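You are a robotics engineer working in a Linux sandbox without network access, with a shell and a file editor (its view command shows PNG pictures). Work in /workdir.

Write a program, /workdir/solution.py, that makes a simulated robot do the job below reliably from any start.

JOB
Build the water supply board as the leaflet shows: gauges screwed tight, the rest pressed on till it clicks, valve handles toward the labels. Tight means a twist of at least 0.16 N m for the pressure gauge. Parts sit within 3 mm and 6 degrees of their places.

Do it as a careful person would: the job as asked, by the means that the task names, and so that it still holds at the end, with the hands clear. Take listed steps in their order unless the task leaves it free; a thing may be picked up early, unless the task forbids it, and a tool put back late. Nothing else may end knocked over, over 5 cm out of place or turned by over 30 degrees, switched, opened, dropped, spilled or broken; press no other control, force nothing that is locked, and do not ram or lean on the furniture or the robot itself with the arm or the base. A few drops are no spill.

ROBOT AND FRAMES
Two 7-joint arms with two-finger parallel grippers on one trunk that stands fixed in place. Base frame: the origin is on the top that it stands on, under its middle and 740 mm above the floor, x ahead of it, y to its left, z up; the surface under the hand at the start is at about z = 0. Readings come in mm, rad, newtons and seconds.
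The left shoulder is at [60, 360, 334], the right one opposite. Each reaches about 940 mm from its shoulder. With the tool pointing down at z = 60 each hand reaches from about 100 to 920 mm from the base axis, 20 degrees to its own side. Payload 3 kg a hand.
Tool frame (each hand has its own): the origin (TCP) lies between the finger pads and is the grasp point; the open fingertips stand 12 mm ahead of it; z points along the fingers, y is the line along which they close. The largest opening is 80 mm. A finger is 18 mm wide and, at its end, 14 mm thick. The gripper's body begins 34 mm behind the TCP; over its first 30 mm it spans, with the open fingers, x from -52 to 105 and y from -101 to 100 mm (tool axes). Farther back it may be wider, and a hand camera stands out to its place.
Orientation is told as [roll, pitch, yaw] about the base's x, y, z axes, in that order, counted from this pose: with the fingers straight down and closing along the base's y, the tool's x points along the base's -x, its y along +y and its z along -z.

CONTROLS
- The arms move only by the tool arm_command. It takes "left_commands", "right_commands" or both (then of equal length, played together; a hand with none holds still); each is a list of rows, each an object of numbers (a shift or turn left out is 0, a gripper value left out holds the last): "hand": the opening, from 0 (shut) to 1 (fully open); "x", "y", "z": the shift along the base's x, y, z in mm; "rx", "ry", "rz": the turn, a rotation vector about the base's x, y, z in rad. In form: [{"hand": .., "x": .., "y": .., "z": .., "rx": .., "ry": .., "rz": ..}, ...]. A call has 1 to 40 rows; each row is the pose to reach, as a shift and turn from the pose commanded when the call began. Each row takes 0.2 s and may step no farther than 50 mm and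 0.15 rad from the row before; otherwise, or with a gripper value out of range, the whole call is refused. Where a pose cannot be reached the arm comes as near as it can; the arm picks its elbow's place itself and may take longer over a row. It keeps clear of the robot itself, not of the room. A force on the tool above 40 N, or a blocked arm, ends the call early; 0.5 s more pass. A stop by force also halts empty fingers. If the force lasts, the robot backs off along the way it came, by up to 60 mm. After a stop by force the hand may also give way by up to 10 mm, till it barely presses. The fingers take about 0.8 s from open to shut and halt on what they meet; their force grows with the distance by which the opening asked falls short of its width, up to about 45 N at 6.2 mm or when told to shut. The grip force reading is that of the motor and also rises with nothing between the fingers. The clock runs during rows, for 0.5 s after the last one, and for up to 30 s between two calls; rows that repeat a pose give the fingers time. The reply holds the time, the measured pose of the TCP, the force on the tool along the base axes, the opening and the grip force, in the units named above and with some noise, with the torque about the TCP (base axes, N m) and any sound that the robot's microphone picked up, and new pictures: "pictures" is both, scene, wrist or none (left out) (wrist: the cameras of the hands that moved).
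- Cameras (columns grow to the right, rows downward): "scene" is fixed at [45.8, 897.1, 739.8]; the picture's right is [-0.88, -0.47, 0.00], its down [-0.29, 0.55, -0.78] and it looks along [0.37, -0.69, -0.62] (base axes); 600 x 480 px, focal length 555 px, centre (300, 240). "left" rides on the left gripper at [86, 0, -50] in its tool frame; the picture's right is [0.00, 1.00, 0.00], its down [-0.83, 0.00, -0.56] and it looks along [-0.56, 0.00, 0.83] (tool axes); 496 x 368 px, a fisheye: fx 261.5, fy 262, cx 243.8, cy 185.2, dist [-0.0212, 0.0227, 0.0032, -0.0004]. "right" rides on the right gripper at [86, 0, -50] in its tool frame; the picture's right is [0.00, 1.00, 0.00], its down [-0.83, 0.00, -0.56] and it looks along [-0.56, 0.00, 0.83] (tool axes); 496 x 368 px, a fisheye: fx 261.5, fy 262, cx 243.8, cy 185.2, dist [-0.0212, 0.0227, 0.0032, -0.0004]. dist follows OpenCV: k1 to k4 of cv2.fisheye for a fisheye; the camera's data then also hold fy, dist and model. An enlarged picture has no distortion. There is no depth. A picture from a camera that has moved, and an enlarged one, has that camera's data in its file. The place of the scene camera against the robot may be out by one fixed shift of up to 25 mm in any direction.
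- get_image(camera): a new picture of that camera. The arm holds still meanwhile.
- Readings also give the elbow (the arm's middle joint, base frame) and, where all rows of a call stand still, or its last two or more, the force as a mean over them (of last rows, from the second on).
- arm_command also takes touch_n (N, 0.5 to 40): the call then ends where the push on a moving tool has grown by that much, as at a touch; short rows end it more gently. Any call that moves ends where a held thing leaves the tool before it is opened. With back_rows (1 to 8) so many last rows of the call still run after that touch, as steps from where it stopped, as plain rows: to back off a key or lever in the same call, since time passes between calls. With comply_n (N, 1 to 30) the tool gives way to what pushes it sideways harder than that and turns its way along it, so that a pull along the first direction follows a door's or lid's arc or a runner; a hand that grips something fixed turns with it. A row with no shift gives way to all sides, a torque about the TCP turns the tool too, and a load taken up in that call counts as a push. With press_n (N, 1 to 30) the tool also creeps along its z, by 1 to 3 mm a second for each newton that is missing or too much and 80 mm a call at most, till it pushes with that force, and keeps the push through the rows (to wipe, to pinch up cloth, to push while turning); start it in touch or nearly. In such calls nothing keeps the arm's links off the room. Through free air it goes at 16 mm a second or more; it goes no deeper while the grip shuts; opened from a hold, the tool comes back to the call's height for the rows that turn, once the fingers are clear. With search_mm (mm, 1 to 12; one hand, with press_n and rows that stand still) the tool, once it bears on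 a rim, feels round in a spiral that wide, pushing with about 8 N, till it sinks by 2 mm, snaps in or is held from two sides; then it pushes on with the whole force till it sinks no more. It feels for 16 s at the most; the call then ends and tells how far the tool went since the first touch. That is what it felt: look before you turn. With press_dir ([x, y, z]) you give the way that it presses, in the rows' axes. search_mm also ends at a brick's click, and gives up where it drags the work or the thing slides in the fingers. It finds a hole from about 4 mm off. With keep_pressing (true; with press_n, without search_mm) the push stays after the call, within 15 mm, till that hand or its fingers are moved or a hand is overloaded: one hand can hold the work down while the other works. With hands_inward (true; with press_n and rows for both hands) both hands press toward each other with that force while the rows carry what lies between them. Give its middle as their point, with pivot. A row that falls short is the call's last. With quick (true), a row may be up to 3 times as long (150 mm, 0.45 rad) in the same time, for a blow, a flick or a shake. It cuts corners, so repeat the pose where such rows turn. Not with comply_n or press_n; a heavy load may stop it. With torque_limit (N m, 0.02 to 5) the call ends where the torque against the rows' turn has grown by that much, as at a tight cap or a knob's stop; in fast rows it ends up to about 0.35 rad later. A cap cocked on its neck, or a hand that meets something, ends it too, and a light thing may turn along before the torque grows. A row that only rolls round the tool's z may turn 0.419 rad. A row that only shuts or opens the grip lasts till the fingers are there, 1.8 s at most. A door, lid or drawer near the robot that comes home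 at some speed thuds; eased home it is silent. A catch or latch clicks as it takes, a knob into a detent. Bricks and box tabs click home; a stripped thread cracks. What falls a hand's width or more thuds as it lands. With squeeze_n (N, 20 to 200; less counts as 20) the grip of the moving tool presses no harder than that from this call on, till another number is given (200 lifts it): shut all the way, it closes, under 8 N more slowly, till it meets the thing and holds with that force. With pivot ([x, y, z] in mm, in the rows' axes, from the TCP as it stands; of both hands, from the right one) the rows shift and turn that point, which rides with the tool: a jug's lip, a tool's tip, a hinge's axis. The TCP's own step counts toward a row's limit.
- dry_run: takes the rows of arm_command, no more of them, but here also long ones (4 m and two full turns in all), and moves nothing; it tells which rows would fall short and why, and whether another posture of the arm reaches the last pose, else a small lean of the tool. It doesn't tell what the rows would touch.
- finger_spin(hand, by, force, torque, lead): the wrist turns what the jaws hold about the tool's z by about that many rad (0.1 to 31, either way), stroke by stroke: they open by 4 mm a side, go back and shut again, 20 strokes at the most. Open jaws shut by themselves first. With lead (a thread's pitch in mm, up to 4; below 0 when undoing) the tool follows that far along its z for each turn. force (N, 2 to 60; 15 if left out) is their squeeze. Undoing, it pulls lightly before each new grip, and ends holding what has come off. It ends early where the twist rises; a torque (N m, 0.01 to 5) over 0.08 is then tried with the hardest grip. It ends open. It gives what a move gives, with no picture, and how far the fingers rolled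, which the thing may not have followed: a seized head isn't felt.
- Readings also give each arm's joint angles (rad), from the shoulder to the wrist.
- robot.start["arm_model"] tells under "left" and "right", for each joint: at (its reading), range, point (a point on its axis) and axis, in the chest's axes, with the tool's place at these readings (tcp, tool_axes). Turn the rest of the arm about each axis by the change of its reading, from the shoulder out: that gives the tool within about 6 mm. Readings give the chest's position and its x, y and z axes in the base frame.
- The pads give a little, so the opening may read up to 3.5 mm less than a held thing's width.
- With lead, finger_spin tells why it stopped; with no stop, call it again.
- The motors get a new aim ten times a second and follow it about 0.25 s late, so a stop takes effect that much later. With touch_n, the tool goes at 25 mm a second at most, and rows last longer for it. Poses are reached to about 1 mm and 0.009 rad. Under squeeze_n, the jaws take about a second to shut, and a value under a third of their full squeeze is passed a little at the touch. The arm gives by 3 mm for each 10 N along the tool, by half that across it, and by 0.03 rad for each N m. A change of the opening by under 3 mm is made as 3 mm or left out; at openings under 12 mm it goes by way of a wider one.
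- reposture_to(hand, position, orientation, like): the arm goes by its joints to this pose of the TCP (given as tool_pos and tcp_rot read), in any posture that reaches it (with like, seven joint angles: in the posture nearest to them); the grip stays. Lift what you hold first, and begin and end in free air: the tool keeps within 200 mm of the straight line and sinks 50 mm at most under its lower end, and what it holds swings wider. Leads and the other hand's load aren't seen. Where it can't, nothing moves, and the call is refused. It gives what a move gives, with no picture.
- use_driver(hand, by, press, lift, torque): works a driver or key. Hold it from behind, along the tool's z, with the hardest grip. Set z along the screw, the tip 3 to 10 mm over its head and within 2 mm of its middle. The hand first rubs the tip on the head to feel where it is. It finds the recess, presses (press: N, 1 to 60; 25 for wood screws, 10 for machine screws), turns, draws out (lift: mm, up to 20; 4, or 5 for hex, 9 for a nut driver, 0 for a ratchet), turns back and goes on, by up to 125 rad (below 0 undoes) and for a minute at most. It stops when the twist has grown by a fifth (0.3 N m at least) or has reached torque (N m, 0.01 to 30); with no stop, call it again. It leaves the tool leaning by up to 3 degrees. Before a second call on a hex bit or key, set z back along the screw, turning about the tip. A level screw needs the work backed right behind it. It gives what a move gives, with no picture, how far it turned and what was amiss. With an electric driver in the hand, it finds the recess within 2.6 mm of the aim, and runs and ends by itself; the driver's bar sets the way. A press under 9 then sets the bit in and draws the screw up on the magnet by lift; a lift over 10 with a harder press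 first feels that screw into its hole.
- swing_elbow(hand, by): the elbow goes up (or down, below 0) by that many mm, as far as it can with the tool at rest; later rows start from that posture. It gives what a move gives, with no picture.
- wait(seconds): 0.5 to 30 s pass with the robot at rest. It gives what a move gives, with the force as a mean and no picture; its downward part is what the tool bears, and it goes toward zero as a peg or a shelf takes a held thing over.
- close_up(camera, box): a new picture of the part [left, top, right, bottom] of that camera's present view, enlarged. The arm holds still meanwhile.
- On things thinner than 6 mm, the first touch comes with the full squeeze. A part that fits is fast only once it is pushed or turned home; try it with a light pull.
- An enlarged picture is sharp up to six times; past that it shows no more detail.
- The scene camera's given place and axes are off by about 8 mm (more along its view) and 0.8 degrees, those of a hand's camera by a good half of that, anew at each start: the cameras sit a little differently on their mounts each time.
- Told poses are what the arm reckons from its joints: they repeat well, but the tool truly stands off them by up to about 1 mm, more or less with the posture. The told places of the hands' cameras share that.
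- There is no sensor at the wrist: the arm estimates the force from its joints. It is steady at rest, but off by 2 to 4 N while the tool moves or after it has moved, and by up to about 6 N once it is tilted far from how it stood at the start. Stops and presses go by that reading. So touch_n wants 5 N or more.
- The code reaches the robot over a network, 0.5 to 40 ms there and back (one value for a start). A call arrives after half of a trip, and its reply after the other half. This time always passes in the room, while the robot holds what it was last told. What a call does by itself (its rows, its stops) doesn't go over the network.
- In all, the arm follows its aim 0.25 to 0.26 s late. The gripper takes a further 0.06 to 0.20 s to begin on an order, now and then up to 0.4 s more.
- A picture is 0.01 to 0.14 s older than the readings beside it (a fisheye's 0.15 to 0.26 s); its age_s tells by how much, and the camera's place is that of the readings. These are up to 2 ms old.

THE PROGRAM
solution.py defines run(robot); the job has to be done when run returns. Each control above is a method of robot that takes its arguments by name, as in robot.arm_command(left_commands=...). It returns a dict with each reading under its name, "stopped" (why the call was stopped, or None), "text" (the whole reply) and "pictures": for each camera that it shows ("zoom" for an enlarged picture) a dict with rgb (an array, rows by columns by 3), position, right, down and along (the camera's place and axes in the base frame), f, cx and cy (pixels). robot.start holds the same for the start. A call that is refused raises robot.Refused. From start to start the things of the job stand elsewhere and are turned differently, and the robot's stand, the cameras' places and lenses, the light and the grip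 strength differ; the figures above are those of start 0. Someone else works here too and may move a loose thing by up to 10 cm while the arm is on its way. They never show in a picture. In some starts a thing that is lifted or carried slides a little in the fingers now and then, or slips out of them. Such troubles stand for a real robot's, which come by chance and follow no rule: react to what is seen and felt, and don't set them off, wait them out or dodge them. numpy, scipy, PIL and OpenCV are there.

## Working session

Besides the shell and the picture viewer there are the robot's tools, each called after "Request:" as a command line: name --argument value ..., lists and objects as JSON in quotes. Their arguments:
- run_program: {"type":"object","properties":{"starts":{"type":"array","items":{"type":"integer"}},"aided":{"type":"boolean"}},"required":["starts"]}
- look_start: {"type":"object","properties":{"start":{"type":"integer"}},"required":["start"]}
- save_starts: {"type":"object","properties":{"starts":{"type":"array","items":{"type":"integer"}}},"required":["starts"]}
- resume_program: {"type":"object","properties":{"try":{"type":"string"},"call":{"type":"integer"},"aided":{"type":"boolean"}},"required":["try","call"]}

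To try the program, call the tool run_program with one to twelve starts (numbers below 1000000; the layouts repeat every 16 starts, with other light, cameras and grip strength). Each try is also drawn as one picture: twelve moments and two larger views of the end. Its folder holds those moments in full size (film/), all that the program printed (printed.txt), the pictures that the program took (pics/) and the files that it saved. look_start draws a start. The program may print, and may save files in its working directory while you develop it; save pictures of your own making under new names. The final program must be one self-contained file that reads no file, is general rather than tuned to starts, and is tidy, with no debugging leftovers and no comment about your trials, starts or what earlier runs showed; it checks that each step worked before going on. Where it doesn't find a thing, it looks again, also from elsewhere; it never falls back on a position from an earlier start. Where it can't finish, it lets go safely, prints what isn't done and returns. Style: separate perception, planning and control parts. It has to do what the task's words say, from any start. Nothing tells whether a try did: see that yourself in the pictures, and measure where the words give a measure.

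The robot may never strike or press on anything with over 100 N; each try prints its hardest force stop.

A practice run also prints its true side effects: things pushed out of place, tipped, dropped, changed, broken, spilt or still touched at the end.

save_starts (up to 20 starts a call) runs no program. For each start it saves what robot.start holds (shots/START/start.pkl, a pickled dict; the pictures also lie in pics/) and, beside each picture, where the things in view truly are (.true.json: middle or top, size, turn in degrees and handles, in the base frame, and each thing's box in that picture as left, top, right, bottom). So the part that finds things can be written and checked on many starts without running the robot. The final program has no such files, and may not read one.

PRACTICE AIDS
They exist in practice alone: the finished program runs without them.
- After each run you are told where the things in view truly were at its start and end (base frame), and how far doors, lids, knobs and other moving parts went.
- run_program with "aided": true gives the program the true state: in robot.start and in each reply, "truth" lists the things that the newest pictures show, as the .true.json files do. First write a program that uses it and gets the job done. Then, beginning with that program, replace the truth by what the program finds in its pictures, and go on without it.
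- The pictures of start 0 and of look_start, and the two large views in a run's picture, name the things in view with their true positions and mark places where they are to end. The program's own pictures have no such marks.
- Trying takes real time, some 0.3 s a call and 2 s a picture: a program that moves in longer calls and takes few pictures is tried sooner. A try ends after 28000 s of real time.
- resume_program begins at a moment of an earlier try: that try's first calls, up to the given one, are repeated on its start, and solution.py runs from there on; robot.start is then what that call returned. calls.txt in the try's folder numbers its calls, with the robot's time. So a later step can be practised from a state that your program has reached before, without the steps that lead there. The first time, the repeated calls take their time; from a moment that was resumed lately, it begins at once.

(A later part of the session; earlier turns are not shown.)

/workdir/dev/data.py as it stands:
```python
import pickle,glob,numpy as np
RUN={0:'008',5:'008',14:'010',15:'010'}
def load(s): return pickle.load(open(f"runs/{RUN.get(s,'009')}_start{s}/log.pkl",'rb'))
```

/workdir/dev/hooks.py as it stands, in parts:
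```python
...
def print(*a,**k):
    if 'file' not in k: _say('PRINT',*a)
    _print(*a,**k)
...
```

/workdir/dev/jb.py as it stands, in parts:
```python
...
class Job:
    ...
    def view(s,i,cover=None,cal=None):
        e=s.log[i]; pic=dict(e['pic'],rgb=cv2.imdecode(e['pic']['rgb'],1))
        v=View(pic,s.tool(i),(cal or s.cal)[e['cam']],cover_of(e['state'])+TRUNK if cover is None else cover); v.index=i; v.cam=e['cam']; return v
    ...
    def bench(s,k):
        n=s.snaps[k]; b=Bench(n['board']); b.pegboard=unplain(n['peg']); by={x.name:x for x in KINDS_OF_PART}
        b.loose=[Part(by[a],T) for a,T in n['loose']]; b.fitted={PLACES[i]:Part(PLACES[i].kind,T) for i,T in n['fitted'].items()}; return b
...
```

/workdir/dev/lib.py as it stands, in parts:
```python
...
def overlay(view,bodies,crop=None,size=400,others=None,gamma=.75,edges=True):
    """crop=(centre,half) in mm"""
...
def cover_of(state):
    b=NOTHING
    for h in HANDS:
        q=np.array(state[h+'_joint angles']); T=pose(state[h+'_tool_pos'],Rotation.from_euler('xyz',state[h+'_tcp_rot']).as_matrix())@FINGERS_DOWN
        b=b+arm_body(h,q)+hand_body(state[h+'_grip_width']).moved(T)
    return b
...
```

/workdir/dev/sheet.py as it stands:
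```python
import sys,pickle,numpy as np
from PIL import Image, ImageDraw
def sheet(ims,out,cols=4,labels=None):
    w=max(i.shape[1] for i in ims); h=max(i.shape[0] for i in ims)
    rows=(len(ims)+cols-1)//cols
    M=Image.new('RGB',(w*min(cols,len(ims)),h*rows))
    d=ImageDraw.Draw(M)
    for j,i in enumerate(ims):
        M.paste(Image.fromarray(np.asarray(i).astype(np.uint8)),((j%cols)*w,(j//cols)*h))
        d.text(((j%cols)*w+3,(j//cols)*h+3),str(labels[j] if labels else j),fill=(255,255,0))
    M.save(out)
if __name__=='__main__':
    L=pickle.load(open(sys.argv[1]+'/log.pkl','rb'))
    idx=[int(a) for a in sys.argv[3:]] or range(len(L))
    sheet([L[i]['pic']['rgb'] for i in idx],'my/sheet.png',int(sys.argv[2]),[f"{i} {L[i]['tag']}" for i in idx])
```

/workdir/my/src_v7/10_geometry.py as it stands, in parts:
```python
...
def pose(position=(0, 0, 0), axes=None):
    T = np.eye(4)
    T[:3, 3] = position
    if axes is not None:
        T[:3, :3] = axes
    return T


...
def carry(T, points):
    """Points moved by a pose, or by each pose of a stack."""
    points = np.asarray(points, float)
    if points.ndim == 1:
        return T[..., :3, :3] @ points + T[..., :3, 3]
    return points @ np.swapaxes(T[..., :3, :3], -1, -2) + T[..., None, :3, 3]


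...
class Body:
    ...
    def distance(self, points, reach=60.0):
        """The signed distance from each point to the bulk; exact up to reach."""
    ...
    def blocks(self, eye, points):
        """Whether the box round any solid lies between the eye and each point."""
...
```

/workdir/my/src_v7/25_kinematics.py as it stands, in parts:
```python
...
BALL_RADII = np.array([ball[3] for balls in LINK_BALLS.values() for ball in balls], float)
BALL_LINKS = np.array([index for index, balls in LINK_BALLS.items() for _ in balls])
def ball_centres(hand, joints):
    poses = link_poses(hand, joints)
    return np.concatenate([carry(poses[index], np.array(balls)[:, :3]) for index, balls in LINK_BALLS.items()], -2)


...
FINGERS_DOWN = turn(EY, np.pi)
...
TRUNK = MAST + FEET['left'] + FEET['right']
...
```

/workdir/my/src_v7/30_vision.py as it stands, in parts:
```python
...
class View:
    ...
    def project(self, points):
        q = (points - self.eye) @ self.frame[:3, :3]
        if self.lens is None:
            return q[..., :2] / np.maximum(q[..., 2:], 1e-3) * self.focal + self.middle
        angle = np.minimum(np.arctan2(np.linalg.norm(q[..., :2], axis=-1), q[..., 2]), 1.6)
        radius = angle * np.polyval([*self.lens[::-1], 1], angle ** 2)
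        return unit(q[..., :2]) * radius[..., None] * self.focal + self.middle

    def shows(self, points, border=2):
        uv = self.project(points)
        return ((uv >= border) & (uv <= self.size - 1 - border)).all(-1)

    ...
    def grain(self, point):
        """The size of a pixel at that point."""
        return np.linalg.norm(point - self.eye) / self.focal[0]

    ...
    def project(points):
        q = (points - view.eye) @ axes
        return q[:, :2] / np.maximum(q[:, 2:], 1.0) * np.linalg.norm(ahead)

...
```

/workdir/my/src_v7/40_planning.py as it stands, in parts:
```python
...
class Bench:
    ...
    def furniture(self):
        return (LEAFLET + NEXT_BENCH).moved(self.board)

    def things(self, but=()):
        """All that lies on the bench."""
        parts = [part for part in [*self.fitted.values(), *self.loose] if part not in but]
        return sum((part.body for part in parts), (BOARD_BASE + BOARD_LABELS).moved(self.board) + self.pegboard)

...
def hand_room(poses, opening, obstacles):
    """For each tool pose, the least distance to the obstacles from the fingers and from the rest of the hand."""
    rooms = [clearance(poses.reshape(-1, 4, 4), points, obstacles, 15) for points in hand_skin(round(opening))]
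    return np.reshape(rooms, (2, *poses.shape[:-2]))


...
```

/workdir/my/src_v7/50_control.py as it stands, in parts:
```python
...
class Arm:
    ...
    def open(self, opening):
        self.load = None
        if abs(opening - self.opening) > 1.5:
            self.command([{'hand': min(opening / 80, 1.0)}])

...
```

```bash
cd /workdir; cat dev/lg.py; python dev/lg.py 033_start48 195 305 190
```

```text
import sys,re,glob
# lg.py run [from_call to_call]
d=sorted(glob.glob(f'/workdir/runs/{sys.argv[1]}*'))[-1]; a,b=(map(int,sys.argv[2:4]) if len(sys.argv)>3 else (0,10**9)); ref=0
for l in open(d+'/log.txt'):
    m=re.match(r' *(\d+) +(\d+) +(\d+)',l)
    if m and not a<=int(m[1])<=b: continue
    if 'every row is in reach' in l or 'changed by as much' in l or re.search(r'  (shut|ease) ',l) or re.search(r' take \w+ .* = None',l) and 0: continue
    if 'found no way there' in l: ref+=1; continue
    l=re.sub(r'stopped \((left|right) hand\): |\(the readings are from.*| = None','',l.rstrip()); l=re.sub(r'\[ +','[',l); l=re.sub(r'(?<=\S) +',' ',l[16:]) if m else l
    l=l.replace('. ',' ').replace('.]',']').replace(' ]',']').replace('-0 ','0 ').replace('-0]','0]').replace('right','R').replace('left','L')
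    print((f'{m[1]} {m[3]}s' if m else '')+(f' ({ref} refused)' if ref else ''),l[:int(sys.argv[4]) if len(sys.argv)>4 else 190]); ref=0
201 909s    = <gauge [475, 1, 22] t0> err[-0.3 -0.1 0.1] tilt 0/0 c0.70
201 909s    make_room <gauge [475, 1, 22] t0>
201 910s     pick_up
209 923s      recheck L <gauge [475, 1, 22] t0> err[-0.6 0 0.3] tilt 0/0 #0 s0.58 d[-0.3 0.2 0.2] r[0 0 0.2]
211 926s       feel L [474.4 1 35.2]t0 = 0.57 at [474.9 1 35.1] F[0.1 -1.2 1] w60.1
212 928s      take L <gauge [474, 1, 22] t0> UP w48+12 at[0 0 35] m21.8 at [475 1.3 35] F[-0.5 -0.7 0.6] w47.2
213 931s     put_down L
214 932s      check_grip L = ( True) UP w48+12 at[-0.3 -0.7 34.8] m21.8 err[-1 -0.2 -0.1] tilt 0/0 #1 s0.60 d[-0.7 0 0.2] r[0 0 0]
219 951s      feel L [590.7 460.6 26.4]t0 = 8.67 at [590.8 460.7 35.1] F[-0.4 2.2 0.4] w47.2
221 961s    examine <end stop [521, 182, 12] t90> L
228 987s    = <end stop [521, 181, 13] t93> err[-0.7 -1 0.6] tilt 93/90 c0.83
228 989s    make_room <end stop [521, 181, 13] t93>
228 992s     pick_up
240 1013s      recheck R <end stop [521, 181, 13] t93> err[-0.2 -0.2 0.6] tilt 93/90 #2 s0.82 d[0.5 0.8 0] r[0 0 0]
243 1015s      [arm_command] stopped: stopped in row 2 (R hand): the force on the tool passed its limit at 45 N 
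244 1016s       feel R [521.5 182.2 19.4]t47 = 44.35 at [520.9 185.8 63.6] F[0.2 -0.9 0.2] w46.8
244 1016s      take R <end stop [522, 182, 13] t93> side w31+12 at[6.8 -0.2 15.5] m4.3 SKEW !! the R hand touched something on its way to the end stop
244 1016s   PRINT Setback: the R hand touched something on its way to the end stop.
245 1018s   clear_board
245 1023s    examine <end stop [522, 182, 13] t93> L
256 1045s    = <end stop [522, 182, 12] t90> err[-0.1 0.1 0.2] tilt 90/90 c0.94
256 1046s    make_room <end stop [522, 182, 12] t90>
256 1048s     pick_up
263 1060s      [arm_command] stopped: stopped in row 6 (L hand): the force on the tool passed its limit at 40 N 
264 1061s      recheck L <end stop [522, 182, 12] t90> err[-0.3 -0.8 0.2] tilt 90/90 #3 s0.88 d[-0.3 -0.8 0] r[0 0 -1.4]
266 1062s      [arm_command] stopped: stopped in row 2 (L hand): the force on the tool passed its limit at 43 N 
267 1063s       feel L [521.2 181.3 17.2]t46 = 45.25 at [519.7 182.2 62.4] F[-1.6 -0.1 1.3] w50.0
267 1063s      take L <end stop [522, 181, 12] t90> side w31+12 at[5 -0.6 15.5] m3.9 SKEW !! the L hand touched something on its way to the end stop
267 1063s   PRINT Setback: the L hand touched something on its way to the end stop.
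268 1064s   clear_board
268 1066s    examine <end stop [522, 181, 12] t90> L
277 1091s    = <end stop [521, 182, 12] t90> err[-0.6 -0.3 0.2] tilt 90/90 c0.88
277 1093s    make_room <end stop [521, 182, 12] t90>
277 1098s     pick_up
288 1121s      recheck R <end stop [521, 182, 12] t90> err[-0.1 -0.2 0.2] tilt 90/90 #4 s0.87 d[0.6 0 0] r[0 0 0.7]
290 1124s       feel R [516.6 181.7 19.6]t42 = 1.15 at [516.2 182.7 19.3] F[-0.4 -0.4 -1.1] w50.8
291 1126s      take R <end stop [522, 182, 12] t90> side w31+12 at[7.4 -5.4 15.5] m5.4 SKEW at [516.2 182.1 19.5] F[0.3 -0.6 -1.4] w30.4
293 1131s      check_grip R = ( True) side w31+12 at[6.7 -7.6 15.3] m5.4 err[-0.3 0.1 -0.3] tilt 90/89 #5 s0.99 d[2.2 0.3 0.7] r[0 0 0]
293 1131s     put_down R
294 1132s      check_grip R = ( True) side w31+12 at[6.5 -7.6 15.3] m5.4 err[-0.3 0 0] tilt 90/89 #6 s0.99 d[0 0 0.2] r[0 0 0]
301 1218s      feel R [138.5 17.2 13.8]t0 = 8.34 at [138.5 17.6 22.1] F[-0.6 -4.1 6.2] w30.4
303 1222s   fit blue header
303 1222s    fetch blue header
303 1223s     examine <blue header [452, -402, 32] t0> R
```

```bash
cd /workdir; for s in 40 46 48 49 50 51 52 53 54 55 56 57; do echo "== $s"; grep -B1 -A1 "passed its limit" runs/033_start$s/log.txt | cut -c1-150 | grep -v "^--" | grep -A1 "passed its limit" | sed 's/\[arm_command\] stopped: stopped//; s/(the readings.*//; s/the force on the tool//' | grep -v "^--" | cut -c1-140; done
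```

```text
== 40
 276   396  1214      in row 3 (right hand):  passed its limit at 40 N 
 276   396  1214    press right 30 2 = None at [275.2  34.  106.6] F[0.9 2.7 1.2] w0.0
 677  1133  2185      in row 3 (right hand):  passed its limit at 41 N 
 677  1133  2185    shove right 3 = None at [386.   34.2 115.5] F[0.2 0.3 2. ] w0.0
 993  1643  2765     in row 1 (left hand):  passed its limit at 40 N 
 993  1643  2765   press left 8 2 = None at [386.6 163.3 105.9] F[-2.4  1.4  7.5] w47.4
1001  1653  2777      in row 7 (left hand):  passed its limit at 45 N 
1001  1653  2777    press left 8 1.60 = None at [385.7 163.6 106.3] F[-3.1  3.8  6.7] w47.1
1156  1956  3073      in row 3 (left hand):  passed its limit at 40 N 
1156  1956  3073    press left 30 2 = None at [276.  -26.9 162.7] F[ 1.6 -0.4  1.4] w0.0
== 46
 877  1452  2535      in row 3 (left hand):  passed its limit at 40 N 
 877  1452  2535    press left 30 2 = None at [274.9 -59.3 163.6] F[ 1.   1.1 -0.9] w0.8
== 48
 243   321  1015      in row 2 (right hand):  passed its limit at 45 N 
 244   322  1016        in row 3 (right hand):  changed by as much as was asked; the commanded pose
 263   357  1060      in row 6 (left hand):  passed its limit at 40 N 
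 264   357  1061     recheck left <end stop [522, 182, 12] t90> = None err[-0.3 -0.8  0.2] tilt 90/90 #3 s0.88 d[-0.3 -0.8  0. ] r[ 0.  -0. 
 266   359  1062      in row 2 (left hand):  passed its limit at 43 N 
 267   360  1063        in row 3 (left hand):  changed by as much as was asked; the commanded pose 
 438   636  1475      in row 6 (left hand):  passed its limit at 40 N 
 438   636  1475    press left 30 2 = None at [273.5 -17.2 115.6] F[ 0.8 -1.2  0.2] w0.0
 899  1496  2493      in row 4 (right hand):  passed its limit at 40 N 
 899  1496  2493    press right 30 2 = None at [ 272.9 -135.6  162.3] F[1.7 0.7 0.4] w0.0
== 49
 954  1574  2564      in row 3 (left hand):  passed its limit at 40 N 
 954  1574  2564    press left 30 2 = None at [ 273.5 -237.4  162.7] F[ 0.5 -1.8  2.5] w0.0
== 50
== 51
 274   375  1083      in row 3 (right hand):  passed its limit at 40 N 
 274   375  1083    press right 30 2 = None at [ 280.2 -116.1  107.6] F[1.  0.1 0.1] w0.3
== 52
 350   460  1204     in row 3 (right hand):  passed its limit at 40 N 
 350   460  1204   press right 22 2 = None at [ 274.1 -115.9   94.8] F[ 0.9 -0.3  1.1] w23.5
 662  1080  2005      in row 3 (right hand):  passed its limit at 40 N 
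 662  1080  2005    press right 30 2 = None at [273.6 -56.4 162.4] F[-0.2  0.2  0.6] w3.0
== 53
1193  1929  2911      in row 4 (right hand):  passed its limit at 40 N 
1193  1929  2911    press right 30 2 = None at [387.7  25.1 162.4] F[-0.6 -0.3  2. ] w0.0
== 54
== 55
 242   347  1107      in row 3 (right hand):  passed its limit at 40 N 
 242   347  1107    press right 30 2 = None at [274.6 -16.8 107.2] F[-0.3  0.1 -1.5] w0.0
== 56
 266   364  1117      in row 3 (right hand):  passed its limit at 40 N 
 266   364  1117    press right 30 2 = None at [274.4  33.  106.8] F[-0.4 -1.8  0.9] w2.2
 267   365  1118     in row 1 (right hand):  passed its limit at 40 N 
 271   368  1122   inspect right blue header = ([274.6  45.   29.9]t0 [275.   44.8  30.9]t0) err[ 0.6 -0.  -0.1] tilt 0/0 askew 0.0 high 0.9
 719  1157  2146      in row 4 (right hand):  passed its limit at 40 N 
 719  1157  2146    press right 30 2 = None at [386.5 -86.3 115.7] F[-1.1  0.6 -1.7] w0.4
 912  1515  2542      in row 3 (left hand):  passed its limit at 40 N 
 912  1515  2542    press left 30 2 = None at [275.2 -28.3 162.8] F[-0.5  0.4 -2. ] w0.0
1108  1786  2830      in row 3 (right hand):  passed its limit at 40 N 
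1108  1786  2830    press right 30 2 = None at [385.6 -26.2 162.4] F[-2.8  0.6 -2.6] w0.0
== 57
 270   370  1032      in row 3 (right hand):  passed its limit at 40 N 
 270   370  1032    press right 30 2 = None at [ 278.8 -117.   107.3] F[-1.7 -0.5 -0.2] w0.0
```

```bash
cd /workdir; cat dev/jb.py; cat dev/v1.py | head -40; cat dev/ed.py
```

```text
exec(open('/workdir/dev/lib.py').read())
class Job:
    def __init__(s,run):
        s.dir=sorted(glob.glob(f'/workdir/runs/{run}*'))[-1]; D=pickle.load(open(s.dir+'/job.pkl','rb')); s.log,s.fits,s.surveys,s.calls=D['log'],D['fits'],D['surveys'],D.get('calls')
        s.snaps=pickle.load(open(s.dir+'/snaps.pkl','rb')); s.cal={h:Calibration(*map(np.copy,s.snaps[0]['cal'][h])) for h in HANDS}; s.board=s.snaps[0]['board']
    def view(s,i,cover=None,cal=None):
        e=s.log[i]; pic=dict(e['pic'],rgb=cv2.imdecode(e['pic']['rgb'],1))
        v=View(pic,s.tool(i),(cal or s.cal)[e['cam']],cover_of(e['state'])+TRUNK if cover is None else cover); v.index=i; v.cam=e['cam']; return v
    def tool(s,i,h=None):
        e=s.log[i]; st=e['state']; h=h or e['cam']
        return pose(st[h+'_tool_pos'],Rotation.from_euler('xyz',st[h+'_tcp_rot']).as_matrix())@FINGERS_DOWN
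    def fit(s,k):
        f=s.fits[k]; return dict(f,body=unplain(f['body']),others=unplain(f['others']),views=[s.view(v[0],unplain(v[3])) for v in f['views']])
    def show(s,k,size=400,T=None,half=None):
        f=s.fit(k); b=f['body'].moved(f['T1'] if T is None else T); c=b.corners(); 
        return [overlay(v,[b],((c.min(0)+c.max(0))/2,half or 0.75*np.ptp(c,axis=0).max()),size,f['others']) for v in f['views']]
    def bench(s,k):
        n=s.snaps[k]; b=Bench(n['board']); b.pegboard=unplain(n['peg']); by={x.name:x for x in KINDS_OF_PART}
        b.loose=[Part(by[a],T) for a,T in n['loose']]; b.fitted={PLACES[i]:Part(PLACES[i].kind,T) for i,T in n['fitted'].items()}; return b
def unplain(l): return Body(Solid(*a) for a in l)
def recal(J):
    for c in J.cal.values(): c.offset=np.zeros(6)
    n=[i for i,e in enumerate(J.log) if e['tag']=='close_up'][:16]
    J.board,sc=calibrate(J.board,[J.view(i) for i in n]); return J.board
def kind_of(f):
    return next(k for k in KINDS_OF_PART if len(k.body.solids)==len(f['body'].solids) and all(a.colour==b.colour for a,b in zip(k.body.solids,f['body'].solids)))
def truth_for(J,i,p):
    ts=[t for t in J.log[i]['truth'] or [] if KINDS.get(t['name']) is p.kind]
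    return min(ts,key=lambda t:np.linalg.norm(p.centre-t['centre'])) if ts else None
# v1.py run fit... : overlays of fits
import sys; exec(open('/workdir/dev/jb.py').read())
J=Job(sys.argv[1]); ims=[]
for k in sys.argv[2:]: ims+=J.show(int(k),380)
rows=[np.hstack(ims[i:i+4]+[0*ims[0]]*(4-len(ims[i:i+4]))) for i in range(0,len(ims),4)]
cv2.imwrite('/workdir/my/o.png',np.vstack(rows)[...,::-1])
def sub(f,a,b,n=1):
    f='/workdir/src/'+f; s=open(f).read(); assert s.count(a)>=1,(f,a); assert n!=1 or s.count(a)==1,('many',f,a); open(f,'w').write(s.replace(a,b))
def between(f,a,b,new):
    p='/workdir/src/'+f; s=open(p).read(); assert s.count(a)==1,(f,a,s.count(a)); i=s.index(a); j=s.index(b,i) if b else len(s); open(p,'w').write(s[:i]+new+s[j:])
```

```bash
cd /workdir; cat src/35_perception.py
```

```text
# ======================================================================================================
# Perception: finding the board and the parts
# ======================================================================================================

WOOD = np.array([0.19, 0.0, -0.26])
BARE_WOOD = np.stack(np.meshgrid(np.linspace(-30, -5, 12), np.linspace(-160, 160, 60), [BOARD_TOP]), -1)[:, :, 0]


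def match(body, turns, plan, evidence, palette, heights=(0.0,)):
    """Tries a body in each orientation all over the plan.

    evidence holds, for each view, its eye and a picture on the plan that speaks for (above zero) or against
    each colour of the palette. heights are those tried for the body's lowest point.
    Returns (score, pose) for each orientation, best first; the score is an area.
    """
    corners = body.corners()
    middle = (corners.min(0) + corners.max(0)) / 2
    count = int(1.35 * np.linalg.norm(corners - middle, axis=1).max() / plan.step) + 2
    padded = [cv2.copyMakeBorder(e, *[count] * 4, cv2.BORDER_CONSTANT) for _, e in evidence]
    lookups, found = {}, []
    for orientation in turns:
        rest = round((carry(orientation, middle)[2] - carry(orientation, corners)[:, 2].min()) / 2) * 2
        centred = orientation @ pose(-middle)
        placed = body.moved(pose(plan.centre) @ centred)
        maps = [cv2.matchTemplate(picture, plan.draw(placed, eye, palette, count).astype(np.float32), cv2.TM_CCORR)
                for (eye, _), picture in zip(evidence, padded)]
        best = (-np.inf, None)
        for height in heights:
            z = rest + height
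            if z not in lookups:
                places = plan.points * (1, 1, 0) + z * UP
                lookups[z] = places, [(plan.cell(places, eye) + plan.count).astype(np.float32) for eye, _ in evidence]
            places, cells = lookups[z]
            total = sum(cv2.remap(m, c, None, cv2.INTER_LINEAR) for m, c in zip(maps, cells))
            _, score, _, (column, row) = cv2.minMaxLoc(total)
            score *= plan.step ** 2 / len(maps) * (1 - 0.001 * height)
            if score > best[0]:
                best = (score, pose(places[row, column]) @ centred)
        found.append(best)
    return sorted(found, key=lambda entry: -entry[0])


def find_board(view):
    """The rough pose of the board from its wood and its coloured labels, or None."""
    plan = Plan((330, 0, BOARD_TOP), 420, 4)
    seen, palette = plan.colours(view), ('wood', 'red', 'blue')
    evidence = np.stack([seen['wood'] - 0.5, 6 * seen['red'], 6 * seen['blue'] + seen['paper']], -1)
    evidence = (evidence * view.shows(plan.points)[..., None]).astype(np.float32)
    turns = [turn(UP, yaw) for yaw in np.arange(-60, 61, 2) * DEG]
    score, T = match(BOARD_BASE + BOARD_LABELS, turns, plan, [(view.eye, evidence)], palette)[0]
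    return shift(z=-T[2, 3]) @ T if score > 20000 else None


def calibrate(board, views):
    """Finds the board's pose and each camera's true pose and colour cast from views of the labels.

    The finger pads, which must be open in the views, tie each camera to its hand.

    Returns the pose and how well each view agrees with it.
    """
    cameras = list({id(view.calibration): view.calibration for view in views}.values())
    for camera in cameras:
        wood = [np.log(view.sample(carry(board, BARE_WOOD), 1.0) + 6.0).reshape(-1, 3)
                for view in views if view.calibration is camera]
        logs = np.concatenate(wood)
        camera.cast = np.median(logs - logs[:, 1:2], axis=0) - WOOD

    def placed(x):
        for camera, offset in zip(cameras, x[4:].reshape(-1, 6)):
            camera.offset = offset.copy()
        for view in views + bare:
            view.update()
        return board @ pose(x[:3]) @ turn(UP, x[3])

    def misfit(x):
        motion = placed(x) @ back
        return np.concatenate([e.misfit(motion) for e in labels] + [e.misfit(np.eye(4)) for e in pads])

    bare = [view.uncovered() for view in views]
    spread = np.array([20, 20, 0.3, 0.1] + [5, 5, 10, 0.01, 0.01, 0.01] * len(cameras))
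    x = np.r_[np.zeros(4), np.concatenate([camera.offset for camera in cameras])]
    for span in (16, 13, 9, 6, 4, 3, 2, 1.5, 1.5):
        back = inverse(placed(x))
        found = [find_edges(BOARD_LABELS.moved(placed(x)), BOARD_BASE.moved(placed(x)), view, span, 4)
                 for view in views]
        labels = [e for e in found if e]
        pads = [find_edges(OPEN_PADS.moved(view.tool), NOTHING, view, min(span, 3), 1.5) for view in bare if span < 5]
        pads = [e for e in pads if e]
        x = solve(misfit, *edge_weights(labels + pads, span), x, spread)
    board = placed(x)
    return board, [agreement(e, board @ back) if e else 0.0 for e in found]


PART_COLOURS = ('brass', 'bore', 'copper', 'red', 'blue', 'black', 'white', 'wood')
DOUBT = 0.4


class Patch:
    """What some views show of a square of the bench, less what the known things account for."""

    def __init__(self, centre, half, step, views, known):
        self.plan, self.eyes = Plan(centre, half, step), [view.eye for view in views]
        self.evidence = []
        for view in views:
            open_to_view = view.shows(self.plan.points)
            if open_to_view.any():
                open_to_view[open_to_view] = ~view.hides(self.plan.points[open_to_view])
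            self.evidence.append({colour: (likeness - np.float32(DOUBT)) * open_to_view
                                  for colour, likeness in self.plan.colours(view).items() if colour in PART_COLOURS})
        self.discount(known)

    def merge(self):
        """Lays the views together, as if all were seen from straight above."""
        stacks = {colour: np.array([evidence[colour] for evidence in self.evidence]) for colour in PART_COLOURS}
        self.evidence = [{colour: (stack.sum(0) / (stack != 0).sum(0).clip(1, None)).astype(np.float32)
                          for colour, stack in stacks.items()}]
        self.eyes = [self.plan.centre + 1e5 * UP]
        return self

    def masks(self, body):
        for eye, evidence in zip(self.eyes, self.evidence):
            yield cv2.dilate(self.plan.draw(body, eye, ('any',)), np.ones((3, 3), np.uint8)) > 0, evidence

    def discount(self, body):
        near = body.near(self.plan.centre, 1.5 * self.plan.count * self.plan.step + 40)
        for mask, evidence in self.masks(Body(s for s in near.solids if s.colour != 'wood')):
            for picture in evidence.values():
                picture[mask] = 0

    def forget(self, body, colours):
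        for mask, evidence in self.masks(body):
            for colour in colours:
                evidence[colour][mask] = -DOUBT

    def amount(self, colour):
        """The largest area of a colour that any view shows."""
        return max((evidence[colour] > 0).sum() for evidence in self.evidence) * self.plan.step ** 2

    def search(self, kind, turns):
        """The best score and pose for a kind of part in each of these orientations, best first."""
        pictures = [(eye, np.stack([evidence[c] * weight for c, weight in kind.colours.items()], -1))
                    for eye, evidence in zip(self.eyes, self.evidence)]
        return match(kind.body, turns, self.plan, pictures, tuple(kind.colours), (0, 5, 10, 16))

    def confirms(self, part):
        """Whether a part's colours show where they should: all but white, which may lie in the shade, a little;
        and one plainly. That must be a light one, unless the outline leaves no doubt."""
        palette = tuple(part.kind.colours)
        counts, sums = np.full(len(palette), 1e-3), np.zeros(len(palette))
        for eye, evidence in zip(self.eyes, self.evidence):
            pictures = np.stack([evidence[colour] for colour in palette], -1)
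            masks = self.plan.draw(part.body, eye, palette) * (pictures != 0)
            counts += masks.sum((0, 1))
            sums += (masks * (pictures + DOUBT)).sum((0, 1))
        shares = {colour: total / count for colour, total, count in zip(palette, sums, counts)
                  if count * self.plan.step ** 2 > 100 * len(self.eyes)}
        plain = [colour for colour, share in shares.items() if share > 0.5]
        return (any(colour in ('brass', 'white') or part.certainty > 0.48 for colour in plain)
                and all(share > 0.22 for colour, share in shares.items() if colour not in ('white', 'copper')))


def settle(part, known):
    """Sets a part down on the bench or the board under it; one that is round is turned to have its x on top."""
    corners = part.body.corners()
    gaps = corners[:, 2].copy()
    for solid in known.solids:
        if solid.colour == 'wood' and not solid.is_round:
            over = (np.abs(carry(inverse(solid.frame), corners)) < solid.half - 3)[:, :2].all(1)
            gaps[over] = np.minimum(gaps, corners[:, 2] - solid.corners[:, 2].max())[over]
    if abs(gaps.min()) < 7:
        part.pose = shift(z=-gaps.min()) @ part.pose
    if part.kind.is_round:
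        part.pose = part.pose @ turn(UP, heading(part.pose[2]))
    return part


def refine(part, views, known):
    """Finds how a part rests near where it is thought to be. Returns None if the views don't bear it out."""
    kind = part.kind
    patch = Patch(part.centre, 1.2 * kind.radius + 10, max(1.2, kind.radius / 60), views, known)
    near = known.near(part.centre, kind.radius + 30)
    ranked = patch.search(kind, [pose(axes=part.pose[:3, :3]) @ lean for lean in kind.leans] or kind.rests)
    if ranked[0][0] <= 0:
        return None
    fits = [fit_pose(kind.body, T, views, near, (6, 6, 3, 0.001, 0.001, 0.3))
            for score, T in ranked[:6] if score > 0.6 * ranked[0][0]]
    score, T = ranked[0]
    for _ in range(6):
        better = patch.search(kind, [pose(axes=T[:3, :3]) @ turn(axis, side * 6 / kind.radius)
                                     for axis in np.eye(3)[:2 if kind.is_round else 3] for side in (1, -1)])[0]
        if better[0] < 1.01 * score:
            break
        score, T = better
    starts = [T, max(fits, key=lambda fit: fit[1])[0]]
    leaning = [fit_pose(kind.body, start, views, near, (6, 6, 4, 0.2, 0.2, 0.2)) for start in starts]
    doubt = 0.06 if kind in FITTINGS else 0.15
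    part = Part(kind, *max(fits + [(T, agreed - doubt) for T, agreed in leaning], key=lambda fit: fit[1]))
    return settle(part, near) if part.certainty > kind.least_certainty and patch.confirms(part) else None


def clear_views(body, views, count=3):
    """The few views that together show a body best."""
    points = body.centres
    merits = np.array([(view.shows(points) & ~view.hides(points)) * unit(view.eye - points)[:, 2] ** 3
                       / view.grain(points.mean(0)) for view in views])
    sights = unit(np.array([view.eye for view in views]) - points.mean(0))
    need, chosen = np.ones(len(points)), []
    while len(chosen) < count and (merits @ need).max() > 0:
        best = np.argmax(merits @ need)
        need[merits[best] > 0] /= 3
        merits[sights @ sights[best] > np.cos(12 * DEG)] /= 10
        merits[best] = 0
        chosen.append(views[best])
    return chosen


def find_parts(patch, views, known, kinds):
    """The parts of these kinds that a patch shows."""
    found = []
    for kind in kinds:
        last = np.inf
        for _ in range(6):
            if any(patch.amount(colour) < 50 for colour in kind.colours if colour in ROW_X):
                break
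            score, T = patch.search(kind, kind.rests)[0]
            if score < kind.least_score or np.isclose(score, last):
                break
            rough, last = Part(kind, T), score
            best = clear_views(rough.body, views, 5 if kind in HEADERS.values() else 3)
            part = refine(rough, best, known) if best else None
            if part:
                known += part.body
                found.append(part)
            elif kind is not STOP:
                patch.forget(rough.body, set(kind.colours) - {'brass'})
                continue
            patch.discount((part or rough).body)
    return found


def find_pegboard(patch, views, known):
    """The pose of the pegboard, from its wood, or None."""
    seen = patch.evidence[0]
    evidence = (np.maximum(seen['wood'], seen['brass'] / 2) * (known.distance(patch.plan.points) > 3))[..., None]
    turns = [turn(UP, yaw) for yaw in np.arange(-90, 90, 4) * DEG]
    score, T = match(PEGBOARD_PLATE, turns, patch.plan, [(patch.eyes[0], evidence)], ('wood',))[0]
    if score < 8000:
        return None
    return fit_pose(PEGBOARD_PLATE, shift(z=-T[2, 3]) @ T, clear_views(PEGBOARD.moved(T), views, 5), known,
                    (10, 10, 0.01, 1e-4, 1e-4, 0.1), (10, 6, 4, 3))[0]


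def shows_spin(part, views, others):
    """Whether the views can tell how a part is turned about its axis: a valve must show them its handle."""
    if part.kind not in VALVES.values():
        return not part.kind.is_round
    colours = np.concatenate([outline_points(part.body, others, view, 1.5)[2] for view in views])
    return np.isin(colours, list(ROW_X)).sum() > 8


def likely_holds(part, tool):
    """Batches of poses that a part may have in the fingers: as thought; square to the pads and swung; or rolled."""
    yield [part.pose]
    axis, closing, tcp = part.pose[:3, 2], tool[:3, 1], pose(tool[:3, 3])
    along = (axis @ closing) * closing
    square = unit(along if abs(axis @ closing) > 0.8 else axis - along)
    T = tcp @ turn(unit(np.cross(axis, square)), angle_between(axis, square)) @ inverse(tcp) @ part.pose
    yield [tcp @ turn(closing, swing * DEG) @ inverse(tcp) @ T for swing in (0, 20, -20, 40, -40)]
    if part.kind in VALVES.values():
        yield [T @ turn(UP, roll * DEG) for roll in range(30, 360, 30)]


SURE_HOLD = 0.42


def fit_held(part, tool, views, others):
    """The pose of a held part, which lies centred between the pads, and how well the views agree."""
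    def fit(start, swing=0.2, spans=(12, 8, 5, 3, 2, 1.2)):
        axes = np.roll(axes_from(tool[:3, 1], start[:3, 2] + 0.01 * tool[:3, 2]), -1, axis=1)
        spin = 0.2 if shows_spin(Part(part.kind, start), views, others) else 0.001
        return fit_pose(part.kind.body, start, views, others, (4, 1.5, 5, 0.002, swing, spin), spans, axes)

    best = fit(part.pose, 0.002, (7, 5, 3, 2, 1.2))
    for starts in likely_holds(part, tool):
        other = max(map(fit, starts), key=lambda found: found[1])
        best = other if other[1] > best[1] + 0.05 else best
        if best[1] > SURE_HOLD:
            break
    return best


def find_seat(bench, place, view, held=NOTHING):
    """The pose of a place as one view shows it: by the header that it is on, or else by the board's labels."""
    header = bench.fitted.get(HEADER_PLACES[place.row]) if place.kind in FITTINGS else None
    if header:
        marks, others = header.body.near(bench.seat(place)[:3, 3], 15), bench.things([header])
    else:
        marks = BOARD_LABELS.moved(bench.board)
        others = sum((part.body for part in bench.fitted.values()), BOARD_BASE.moved(bench.board))
    error, score = fit_pose(marks, np.eye(4), [view], others + held, (1.5, 1.5, 0.01, 1e-4, 1e-4, 0.003), (3, 2, 1.2))
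    return (error if score > 0.25 else np.eye(4)) @ bench.seat(place)


def find_seated(kind, seat, view, others):
    """The pose of a part on its seat, where it may stand high or turned; None if the view doesn't show it."""
    spread = (0.4, 0.4, 5, 1e-4, 1e-4, 1e-4 if kind.is_round else 0.2)
    best = (None, 0.22)
    for spin, height in itertools.product((0, 16, -16) if kind in VALVES.values() else (0,), (0, 10)):
        start = shift(z=height) @ seat @ turn(UP, spin * DEG)
        T, score = fit_pose(kind.body, start, [view], others, spread, (8, 5, 3, 2, 1.2))
        if score > best[1] + 0.02:
            best = (T, score)
    return best[0]


class Tile:
    """A square of the bench and the enlarged pictures taken of it."""

    def __init__(self, centre, half, furniture):
        self.centre, self.half, self.views = centre, half, []
        points = Plan(centre, half - 10, (half - 10) / 2.999).points.reshape(-1, 3)
        self.points = points[furniture.distance(points) > 12]
        self.times_seen = np.zeros(len(self.points))

    def holds(self, point, border=0):
        return np.abs(point - self.centre)[:2].max() < self.half + border

    def unseen(self):
        return self.points[self.times_seen < 2]

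    def is_seen(self):
        return len(self.unseen()) <= 2

    def gains_by(self, view):
        """Whether an enlargement of this view would add much."""
        sight, points = view.eye - self.centre, self.unseen()
        if self.is_seen() or unit(sight)[2] < np.sin(52 * DEG) or not view.shows(self.centre, 70):
            return False
        return (all(angle_between(sight, other.eye - self.centre) > 22 * DEG for other in self.views)
                and np.mean(view.shows(points) & ~view.hides(points)) > 0.8)

    def add(self, view):
        self.views.append(view)
        self.times_seen += view.shows(self.points) & ~view.hides(self.points)

    def parts(self, views, known, kinds):
        """The parts of these kinds that lie in the square. The views, which may be others', serve to pose them."""
        patch = Patch(self.centre, self.half + 45, 2.5, self.views[:4], known)
        return [part for part in find_parts(patch, views, known, kinds)
                if self.holds(part.centre, 10) and TRUNK.distance(part.centre) > 0]
```

```bash
cd /workdir; export OMP_NUM_THREADS=1 OPENBLAS_NUM_THREADS=1; cat dev/lib.py | head -30; cat > dev/t_k1.py <<'E'
exec(open('/workdir/dev/jb.py').read())
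J=Job('033_start48'); b=J.bench(0)
print(b.board[:3,3])
for n,c,a,r in J.calls:
    if r and 'passed its limit' in str(r.get('stopped')) and n<300:
        h='left' if 'left_commands' in a else 'right'
        T=pose(r[h+'_tool_pos'],Rotation.from_euler('xyz',r[h+'_tcp_rot']).as_matrix())@FINGERS_DOWN
        q=np.array(r[h+'_joint angles'])
        print(n,h,T[:3,3],'z',T[:3,2].round(2),'x',T[:3,0].round(2),r['stopped'][:300], r[h+'_force'],r[h+'_moment'],a[h+'_commands'][-1])
        C=ball_centres(h,q)
        for name,body in (('leaf',b.furniture()),('things',b.things()),('trunk',TRUNK)):
            d=body.distance(C,200)-BALL_RADII; k=np.argsort(d)[:3]; print('  ',name,[(int(BALL_LINKS[i]),round(float(d[i])),C[i].round().tolist()) for i in k], hand_room(T,45,body))
E
python dev/t_k1.py; ls runs/033_start48/pics | sed -n 1,5p; grep -n "^24[0-4] \|^26[2-7] " runs/033_start48/calls.txt | cut -c1-200
```

```text
import glob,sys,pickle,time
sys.path.insert(0,'/workdir/dev')
for _f in sorted(glob.glob('/workdir/src/*.py')): exec(compile(open(_f).read(),_f,'exec'))
from data import load
from sheet import sheet
np.set_printoptions(precision=2,suppress=True,linewidth=160)
def overlay(view,bodies,crop=None,size=400,others=None,gamma=.75,edges=True):
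    """crop=(centre,half) in mm"""
    if crop is None: lo=np.zeros(2); k=size/view.size.max()
    else:
        r=crop[1]/view.grain(crop[0]); lo=view.project(np.array(crop[0],float))-r; k=size/(2*r)
    im=cv2.warpAffine(view.rgb,np.array([[k,0,-lo[0]*k],[0,k,-lo[1]*k]]),(size,size),flags=cv2.INTER_CUBIC)
    im=np.ascontiguousarray((255*(im/255.)**gamma).astype(np.uint8))
    for b in bodies:
        try: P=outline_points(b,others or NOTHING,view,max(.5,4*view.grain(b.centres.mean(0))/k))[0]
        except ValueError: continue
        for u,v in (view.project(P)-lo)*k: cv2.circle(im,(int(u*16),int(v*16)),12,(0,255,0),-1,shift=4)
    return im
KINDS={'hot ball valve':VALVES['red'],'cold ball valve':VALVES['blue'],'brass end stop':STOP,'pressure gauge':GAUGE,'hot water header':HEADERS['red'],'cold water header':HEADERS['blue']}
def cover_of(state):
    b=NOTHING
    for h in HANDS:
        q=np.array(state[h+'_joint angles']); T=pose(state[h+'_tool_pos'],Rotation.from_euler('xyz',state[h+'_tcp_rot']).as_matrix())@FINGERS_DOWN
        b=b+arm_body(h,q)+hand_body(state[h+'_grip_width']).moved(T)
    return b
def tool_of(e):
    st,h=e['state'],e['cam']; return pose(st[h+'_tool_pos'],Rotation.from_euler('xyz',st[h+'_tcp_rot']).as_matrix())@FINGERS_DOWN
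def tilt_of(T): return angle_between(T[:3,2],UP)/DEG
[329.8   -4.94  -0.36]
243 right [521.2 185.   64.1] z [ 0.74 -0.01 -0.68] x [0.68 0.02 0.74] stopped in row 2 (right hand): the force on the tool passed its limit at 45 N (the readings are from after the stop); the commanded pose is now the measured one [-1.6, -1.0, 2.3] [0.1, 0.05, -0.05] {'x': 0.5171273622028139, 'y': -0.7238664043040046, 'z': -6.744907275834748, 'rx': -0.01863508503799561, 'ry': 0.010432426537226846, 'rz': 0.001149672629987273}
   leaf [(8, -2, [517.0, 201.0, 68.0]), (8, -2, [517.0, 169.0, 69.0]), (8, -2, [517.0, 137.0, 69.0])] [ 1.95 15.  ]
   things [(8, 30, [453.0, 185.0, 75.0]), (8, 37, [517.0, 233.0, 67.0]), (8, 46, [483.0, 266.0, 97.0])] [15. 15.]
   trunk [(2, -80, [10.0, -319.0, 334.0]), (2, -80, [110.0, -401.0, 334.0]), (2, -64, [101.0, -310.0, 396.0])] [15. 15.]
263 left [520.3 182.   63. ] z [ 0.72 -0.01 -0.69] x [ 0.69 -0.01  0.72] stopped in row 6 (left hand): the force on the tool passed its limit at 40 N (the readings are from after the stop); the commanded pose is now the measured one [-0.9, -0.2, 0.6] [0.03, -0.37, -0.15] {'x': 90.71254159247655, 'y': -0.29318612194404636, 'z': -39.92612171836164, 'rx': -0.0013822910489981533, 'ry': 0.00029067899572859506, 'rz': 0.003606000586012649}
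   leaf [(8, -2, [516.0, 198.0, 67.0]), (8, -1, [516.0, 166.0, 67.0]), (8, -1, [516.0, 134.0, 67.0])] [ 2.21 15.  ]
   things [(8, 30, [452.0, 183.0, 76.0]), (8, 38, [517.0, 230.0, 67.0]), (8, 48, [461.0, 102.0, 119.0])] [15. 15.]
   trunk [(2, -80, [53.0, 425.0, 334.0]), (2, -80, [67.0, 295.0, 334.0]), (2, -43, [95.0, 364.0, 417.0])] [15. 15.]
266 left [519.7 181.5  62.8] z [ 0.73 -0.   -0.68] x [ 0.68 -0.03  0.73] stopped in row 2 (left hand): the force on the tool passed its limit at 43 N (the readings are from after the stop); the commanded pose is now the measured one [0.7, 0.0, -1.2] [0.01, -0.3, -0.18] {'x': 1.2738896402084947, 'y': -0.3963043315700645, 'z': -6.9146143371280075, 'rx': -0.020063729229797756, 'ry': 0.01506212902862947, 'rz': -0.01657253702271485}
   leaf [(8, -2, [516.0, 198.0, 67.0]), (8, -1, [515.0, 166.0, 66.0]), (8, 0, [514.0, 134.0, 66.0])] [ 2.4 15. ]
   things [(8, 29, [452.0, 183.0, 74.0]), (8, 39, [517.0, 230.0, 68.0]), (8, 44, [458.0, 102.0, 117.0])] [15. 15.]
   trunk [(2, -80, [54.0, 425.0, 334.0]), (2, -80, [66.0, 295.0, 334.0]), (2, -43, [95.0, 363.0, 417.0])] [15. 15.]
000_left.json
000_left.png
000_right.json
000_right.png
000_scene.json
240:240 318.3 s close_up
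241:241 319.3 s arm_command
242:242 320.2 s arm_command
243:243 321.1 s arm_command
244:244 322.2 s arm_command
262:262 355.5 s dry_run
263:263 357.3 s arm_command
264:264 357.4 s close_up
265:265 358.3 s arm_command
266:266 359.2 s arm_command
267:267 360.2 s arm_command
```

```bash
cd /workdir; export OMP_NUM_THREADS=1 OPENBLAS_NUM_THREADS=1; cat > dev/t_k2.py <<'E'
exec(open('/workdir/dev/jb.py').read())
J=Job('033_start48'); b=J.bench(0)
idx=[i for i,e in enumerate(J.log) if 221<=e['n']<=290]
ims=[]
for i in idx:
    v=J.view(i); print(i,J.log[i]['n'],J.log[i]['tag'],v.eye.round())
    im=overlay(v,[],None,420)
    k=420/v.size.max()
    for z,col in ((0,(255,0,0)),(62,(0,255,0))):
        P=carry(b.board,np.r_[np.linspace((208,100,z),(208,225,z),40),np.linspace((208,225,z),(300,225,z),40)])
        for u,w in v.project(P)*k: cv2.circle(im,(int(u),int(w)),1,col,-1)
    ims.append(im)
rows=[np.hstack(ims[i:i+3]+[0*ims[0]]*(3-len(ims[i:i+3]))) for i in range(0,len(ims),3)]
cv2.imwrite('/workdir/my/o.png',np.vstack(rows)[...,::-1])
E
python dev/t_k2.py
```

```text
75 224 close_up [410. 242. 197.]
76 228 close_up [523.  55. 198.]
77 240 close_up [540. 193. 154.]
78 251 close_up [411. 117. 197.]
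79 256 close_up [522. 309. 198.]
80 264 close_up [546. 182. 156.]
81 273 close_up [410. 244. 198.]
82 277 close_up [522.  55. 198.]
83 288 close_up [543. 186. 151.]
```

View /workdir/my/o.png

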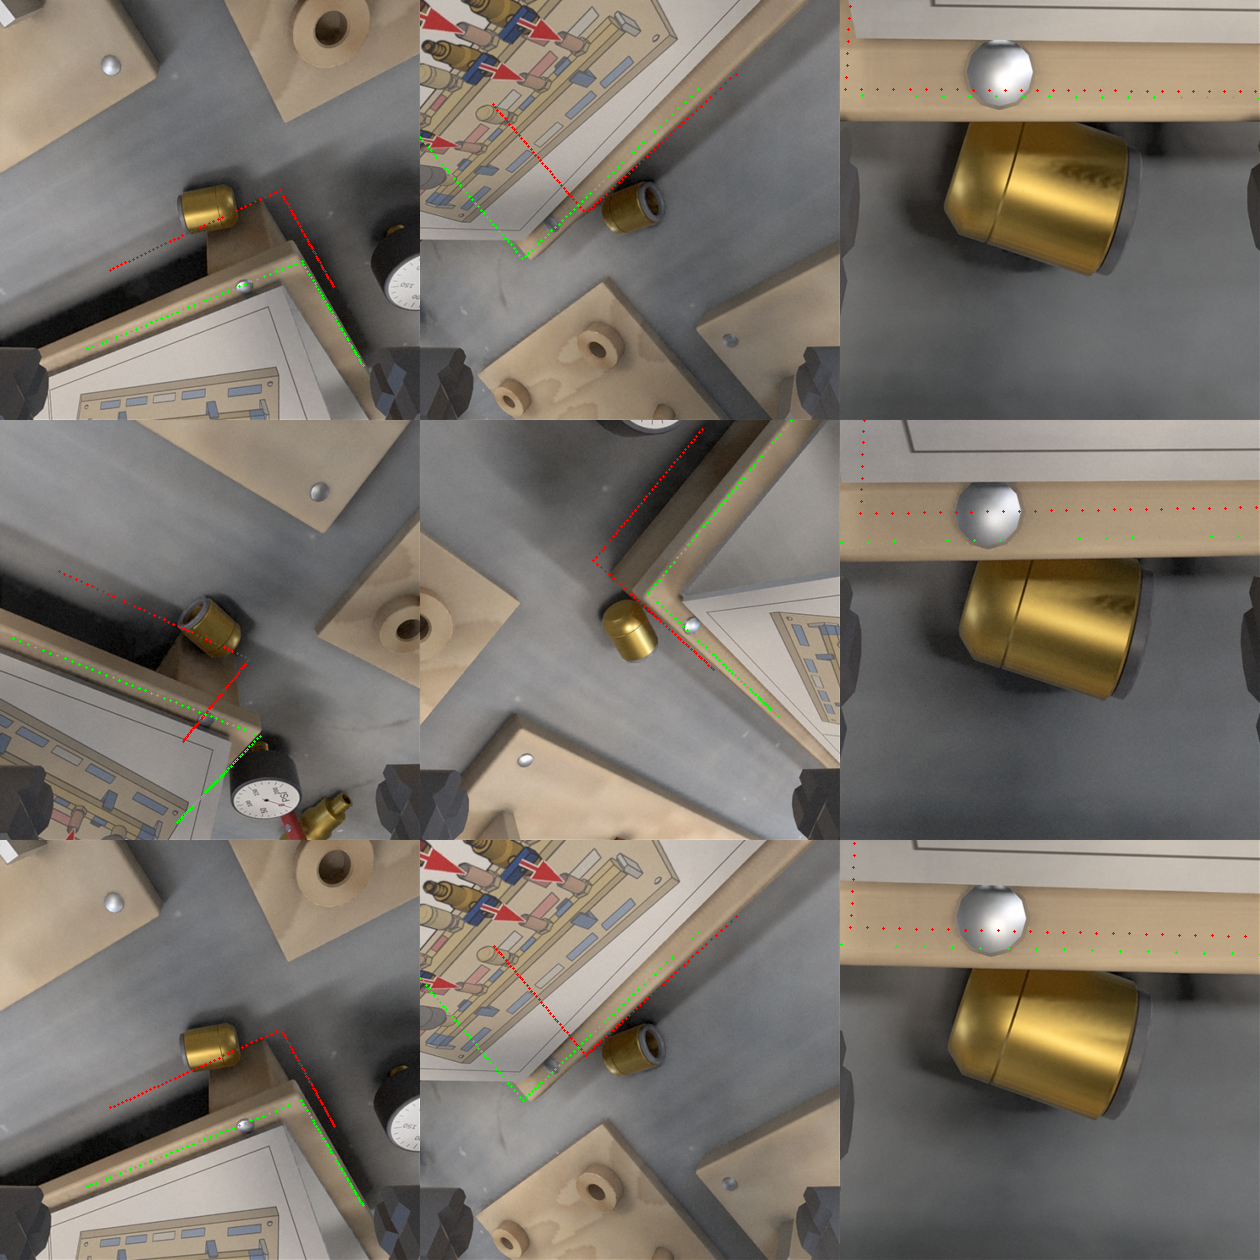

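```bash
cd /workdir; export OMP_NUM_THREADS=1 OPENBLAS_NUM_THREADS=1; cat > dev/t_k3.py <<'E'
exec(open('/workdir/dev/jb.py').read())
rows=[]
for s in (48,49,52,53,50,55):
    J=Job(f'033_start{s}'); b=J.bench(0)
    V=[J.view(i) for i,e in enumerate(J.log) if e['n']<220 and i>3]
    ims=[]
    for y in (215,-215):
        P=carry(b.board,(206,y,60))
        ok=[v for v in V if v.shows(P,20) and not (cover_of(J.log[v.index]['state'])).blocks(v.eye,P[None])[0]]
        a=min(ok,key=lambda v:abs(v.eye[0]-P[0])/v.eye[2]+v.grain(P)/3)
        c=max(ok,key=lambda v:(P[0]-v.eye[0])/v.eye[2]-v.grain(P)/3)
        for v in (a,c):
            im=overlay(v,[],(P,40),300); r=40/v.grain(P); lo=v.project(P)-r; k=300/(2*r); sg=np.sign(y)
            for x,z,col in ((208,62,(0,255,0)),(204,58,(255,0,0))):
                Q=carry(b.board,np.r_[np.linspace((x,sg*150,z),(x,sg*225,z),20),np.linspace((x,sg*225,z),(260,sg*225,z),20)])
                for u,w in (v.project(Q)-lo)*k: cv2.circle(im,(int(u),int(w)),1,col,-1)
            cv2.putText(im,f'{s} {(v.eye-P).round()}',(3,12),0,.4,(255,255,0)); ims.append(im)
    rows.append(np.hstack(ims))
cv2.imwrite('/workdir/my/o.png',np.vstack(rows)[...,::-1])
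E
python dev/t_k3.py
```

```text
(no output)
```

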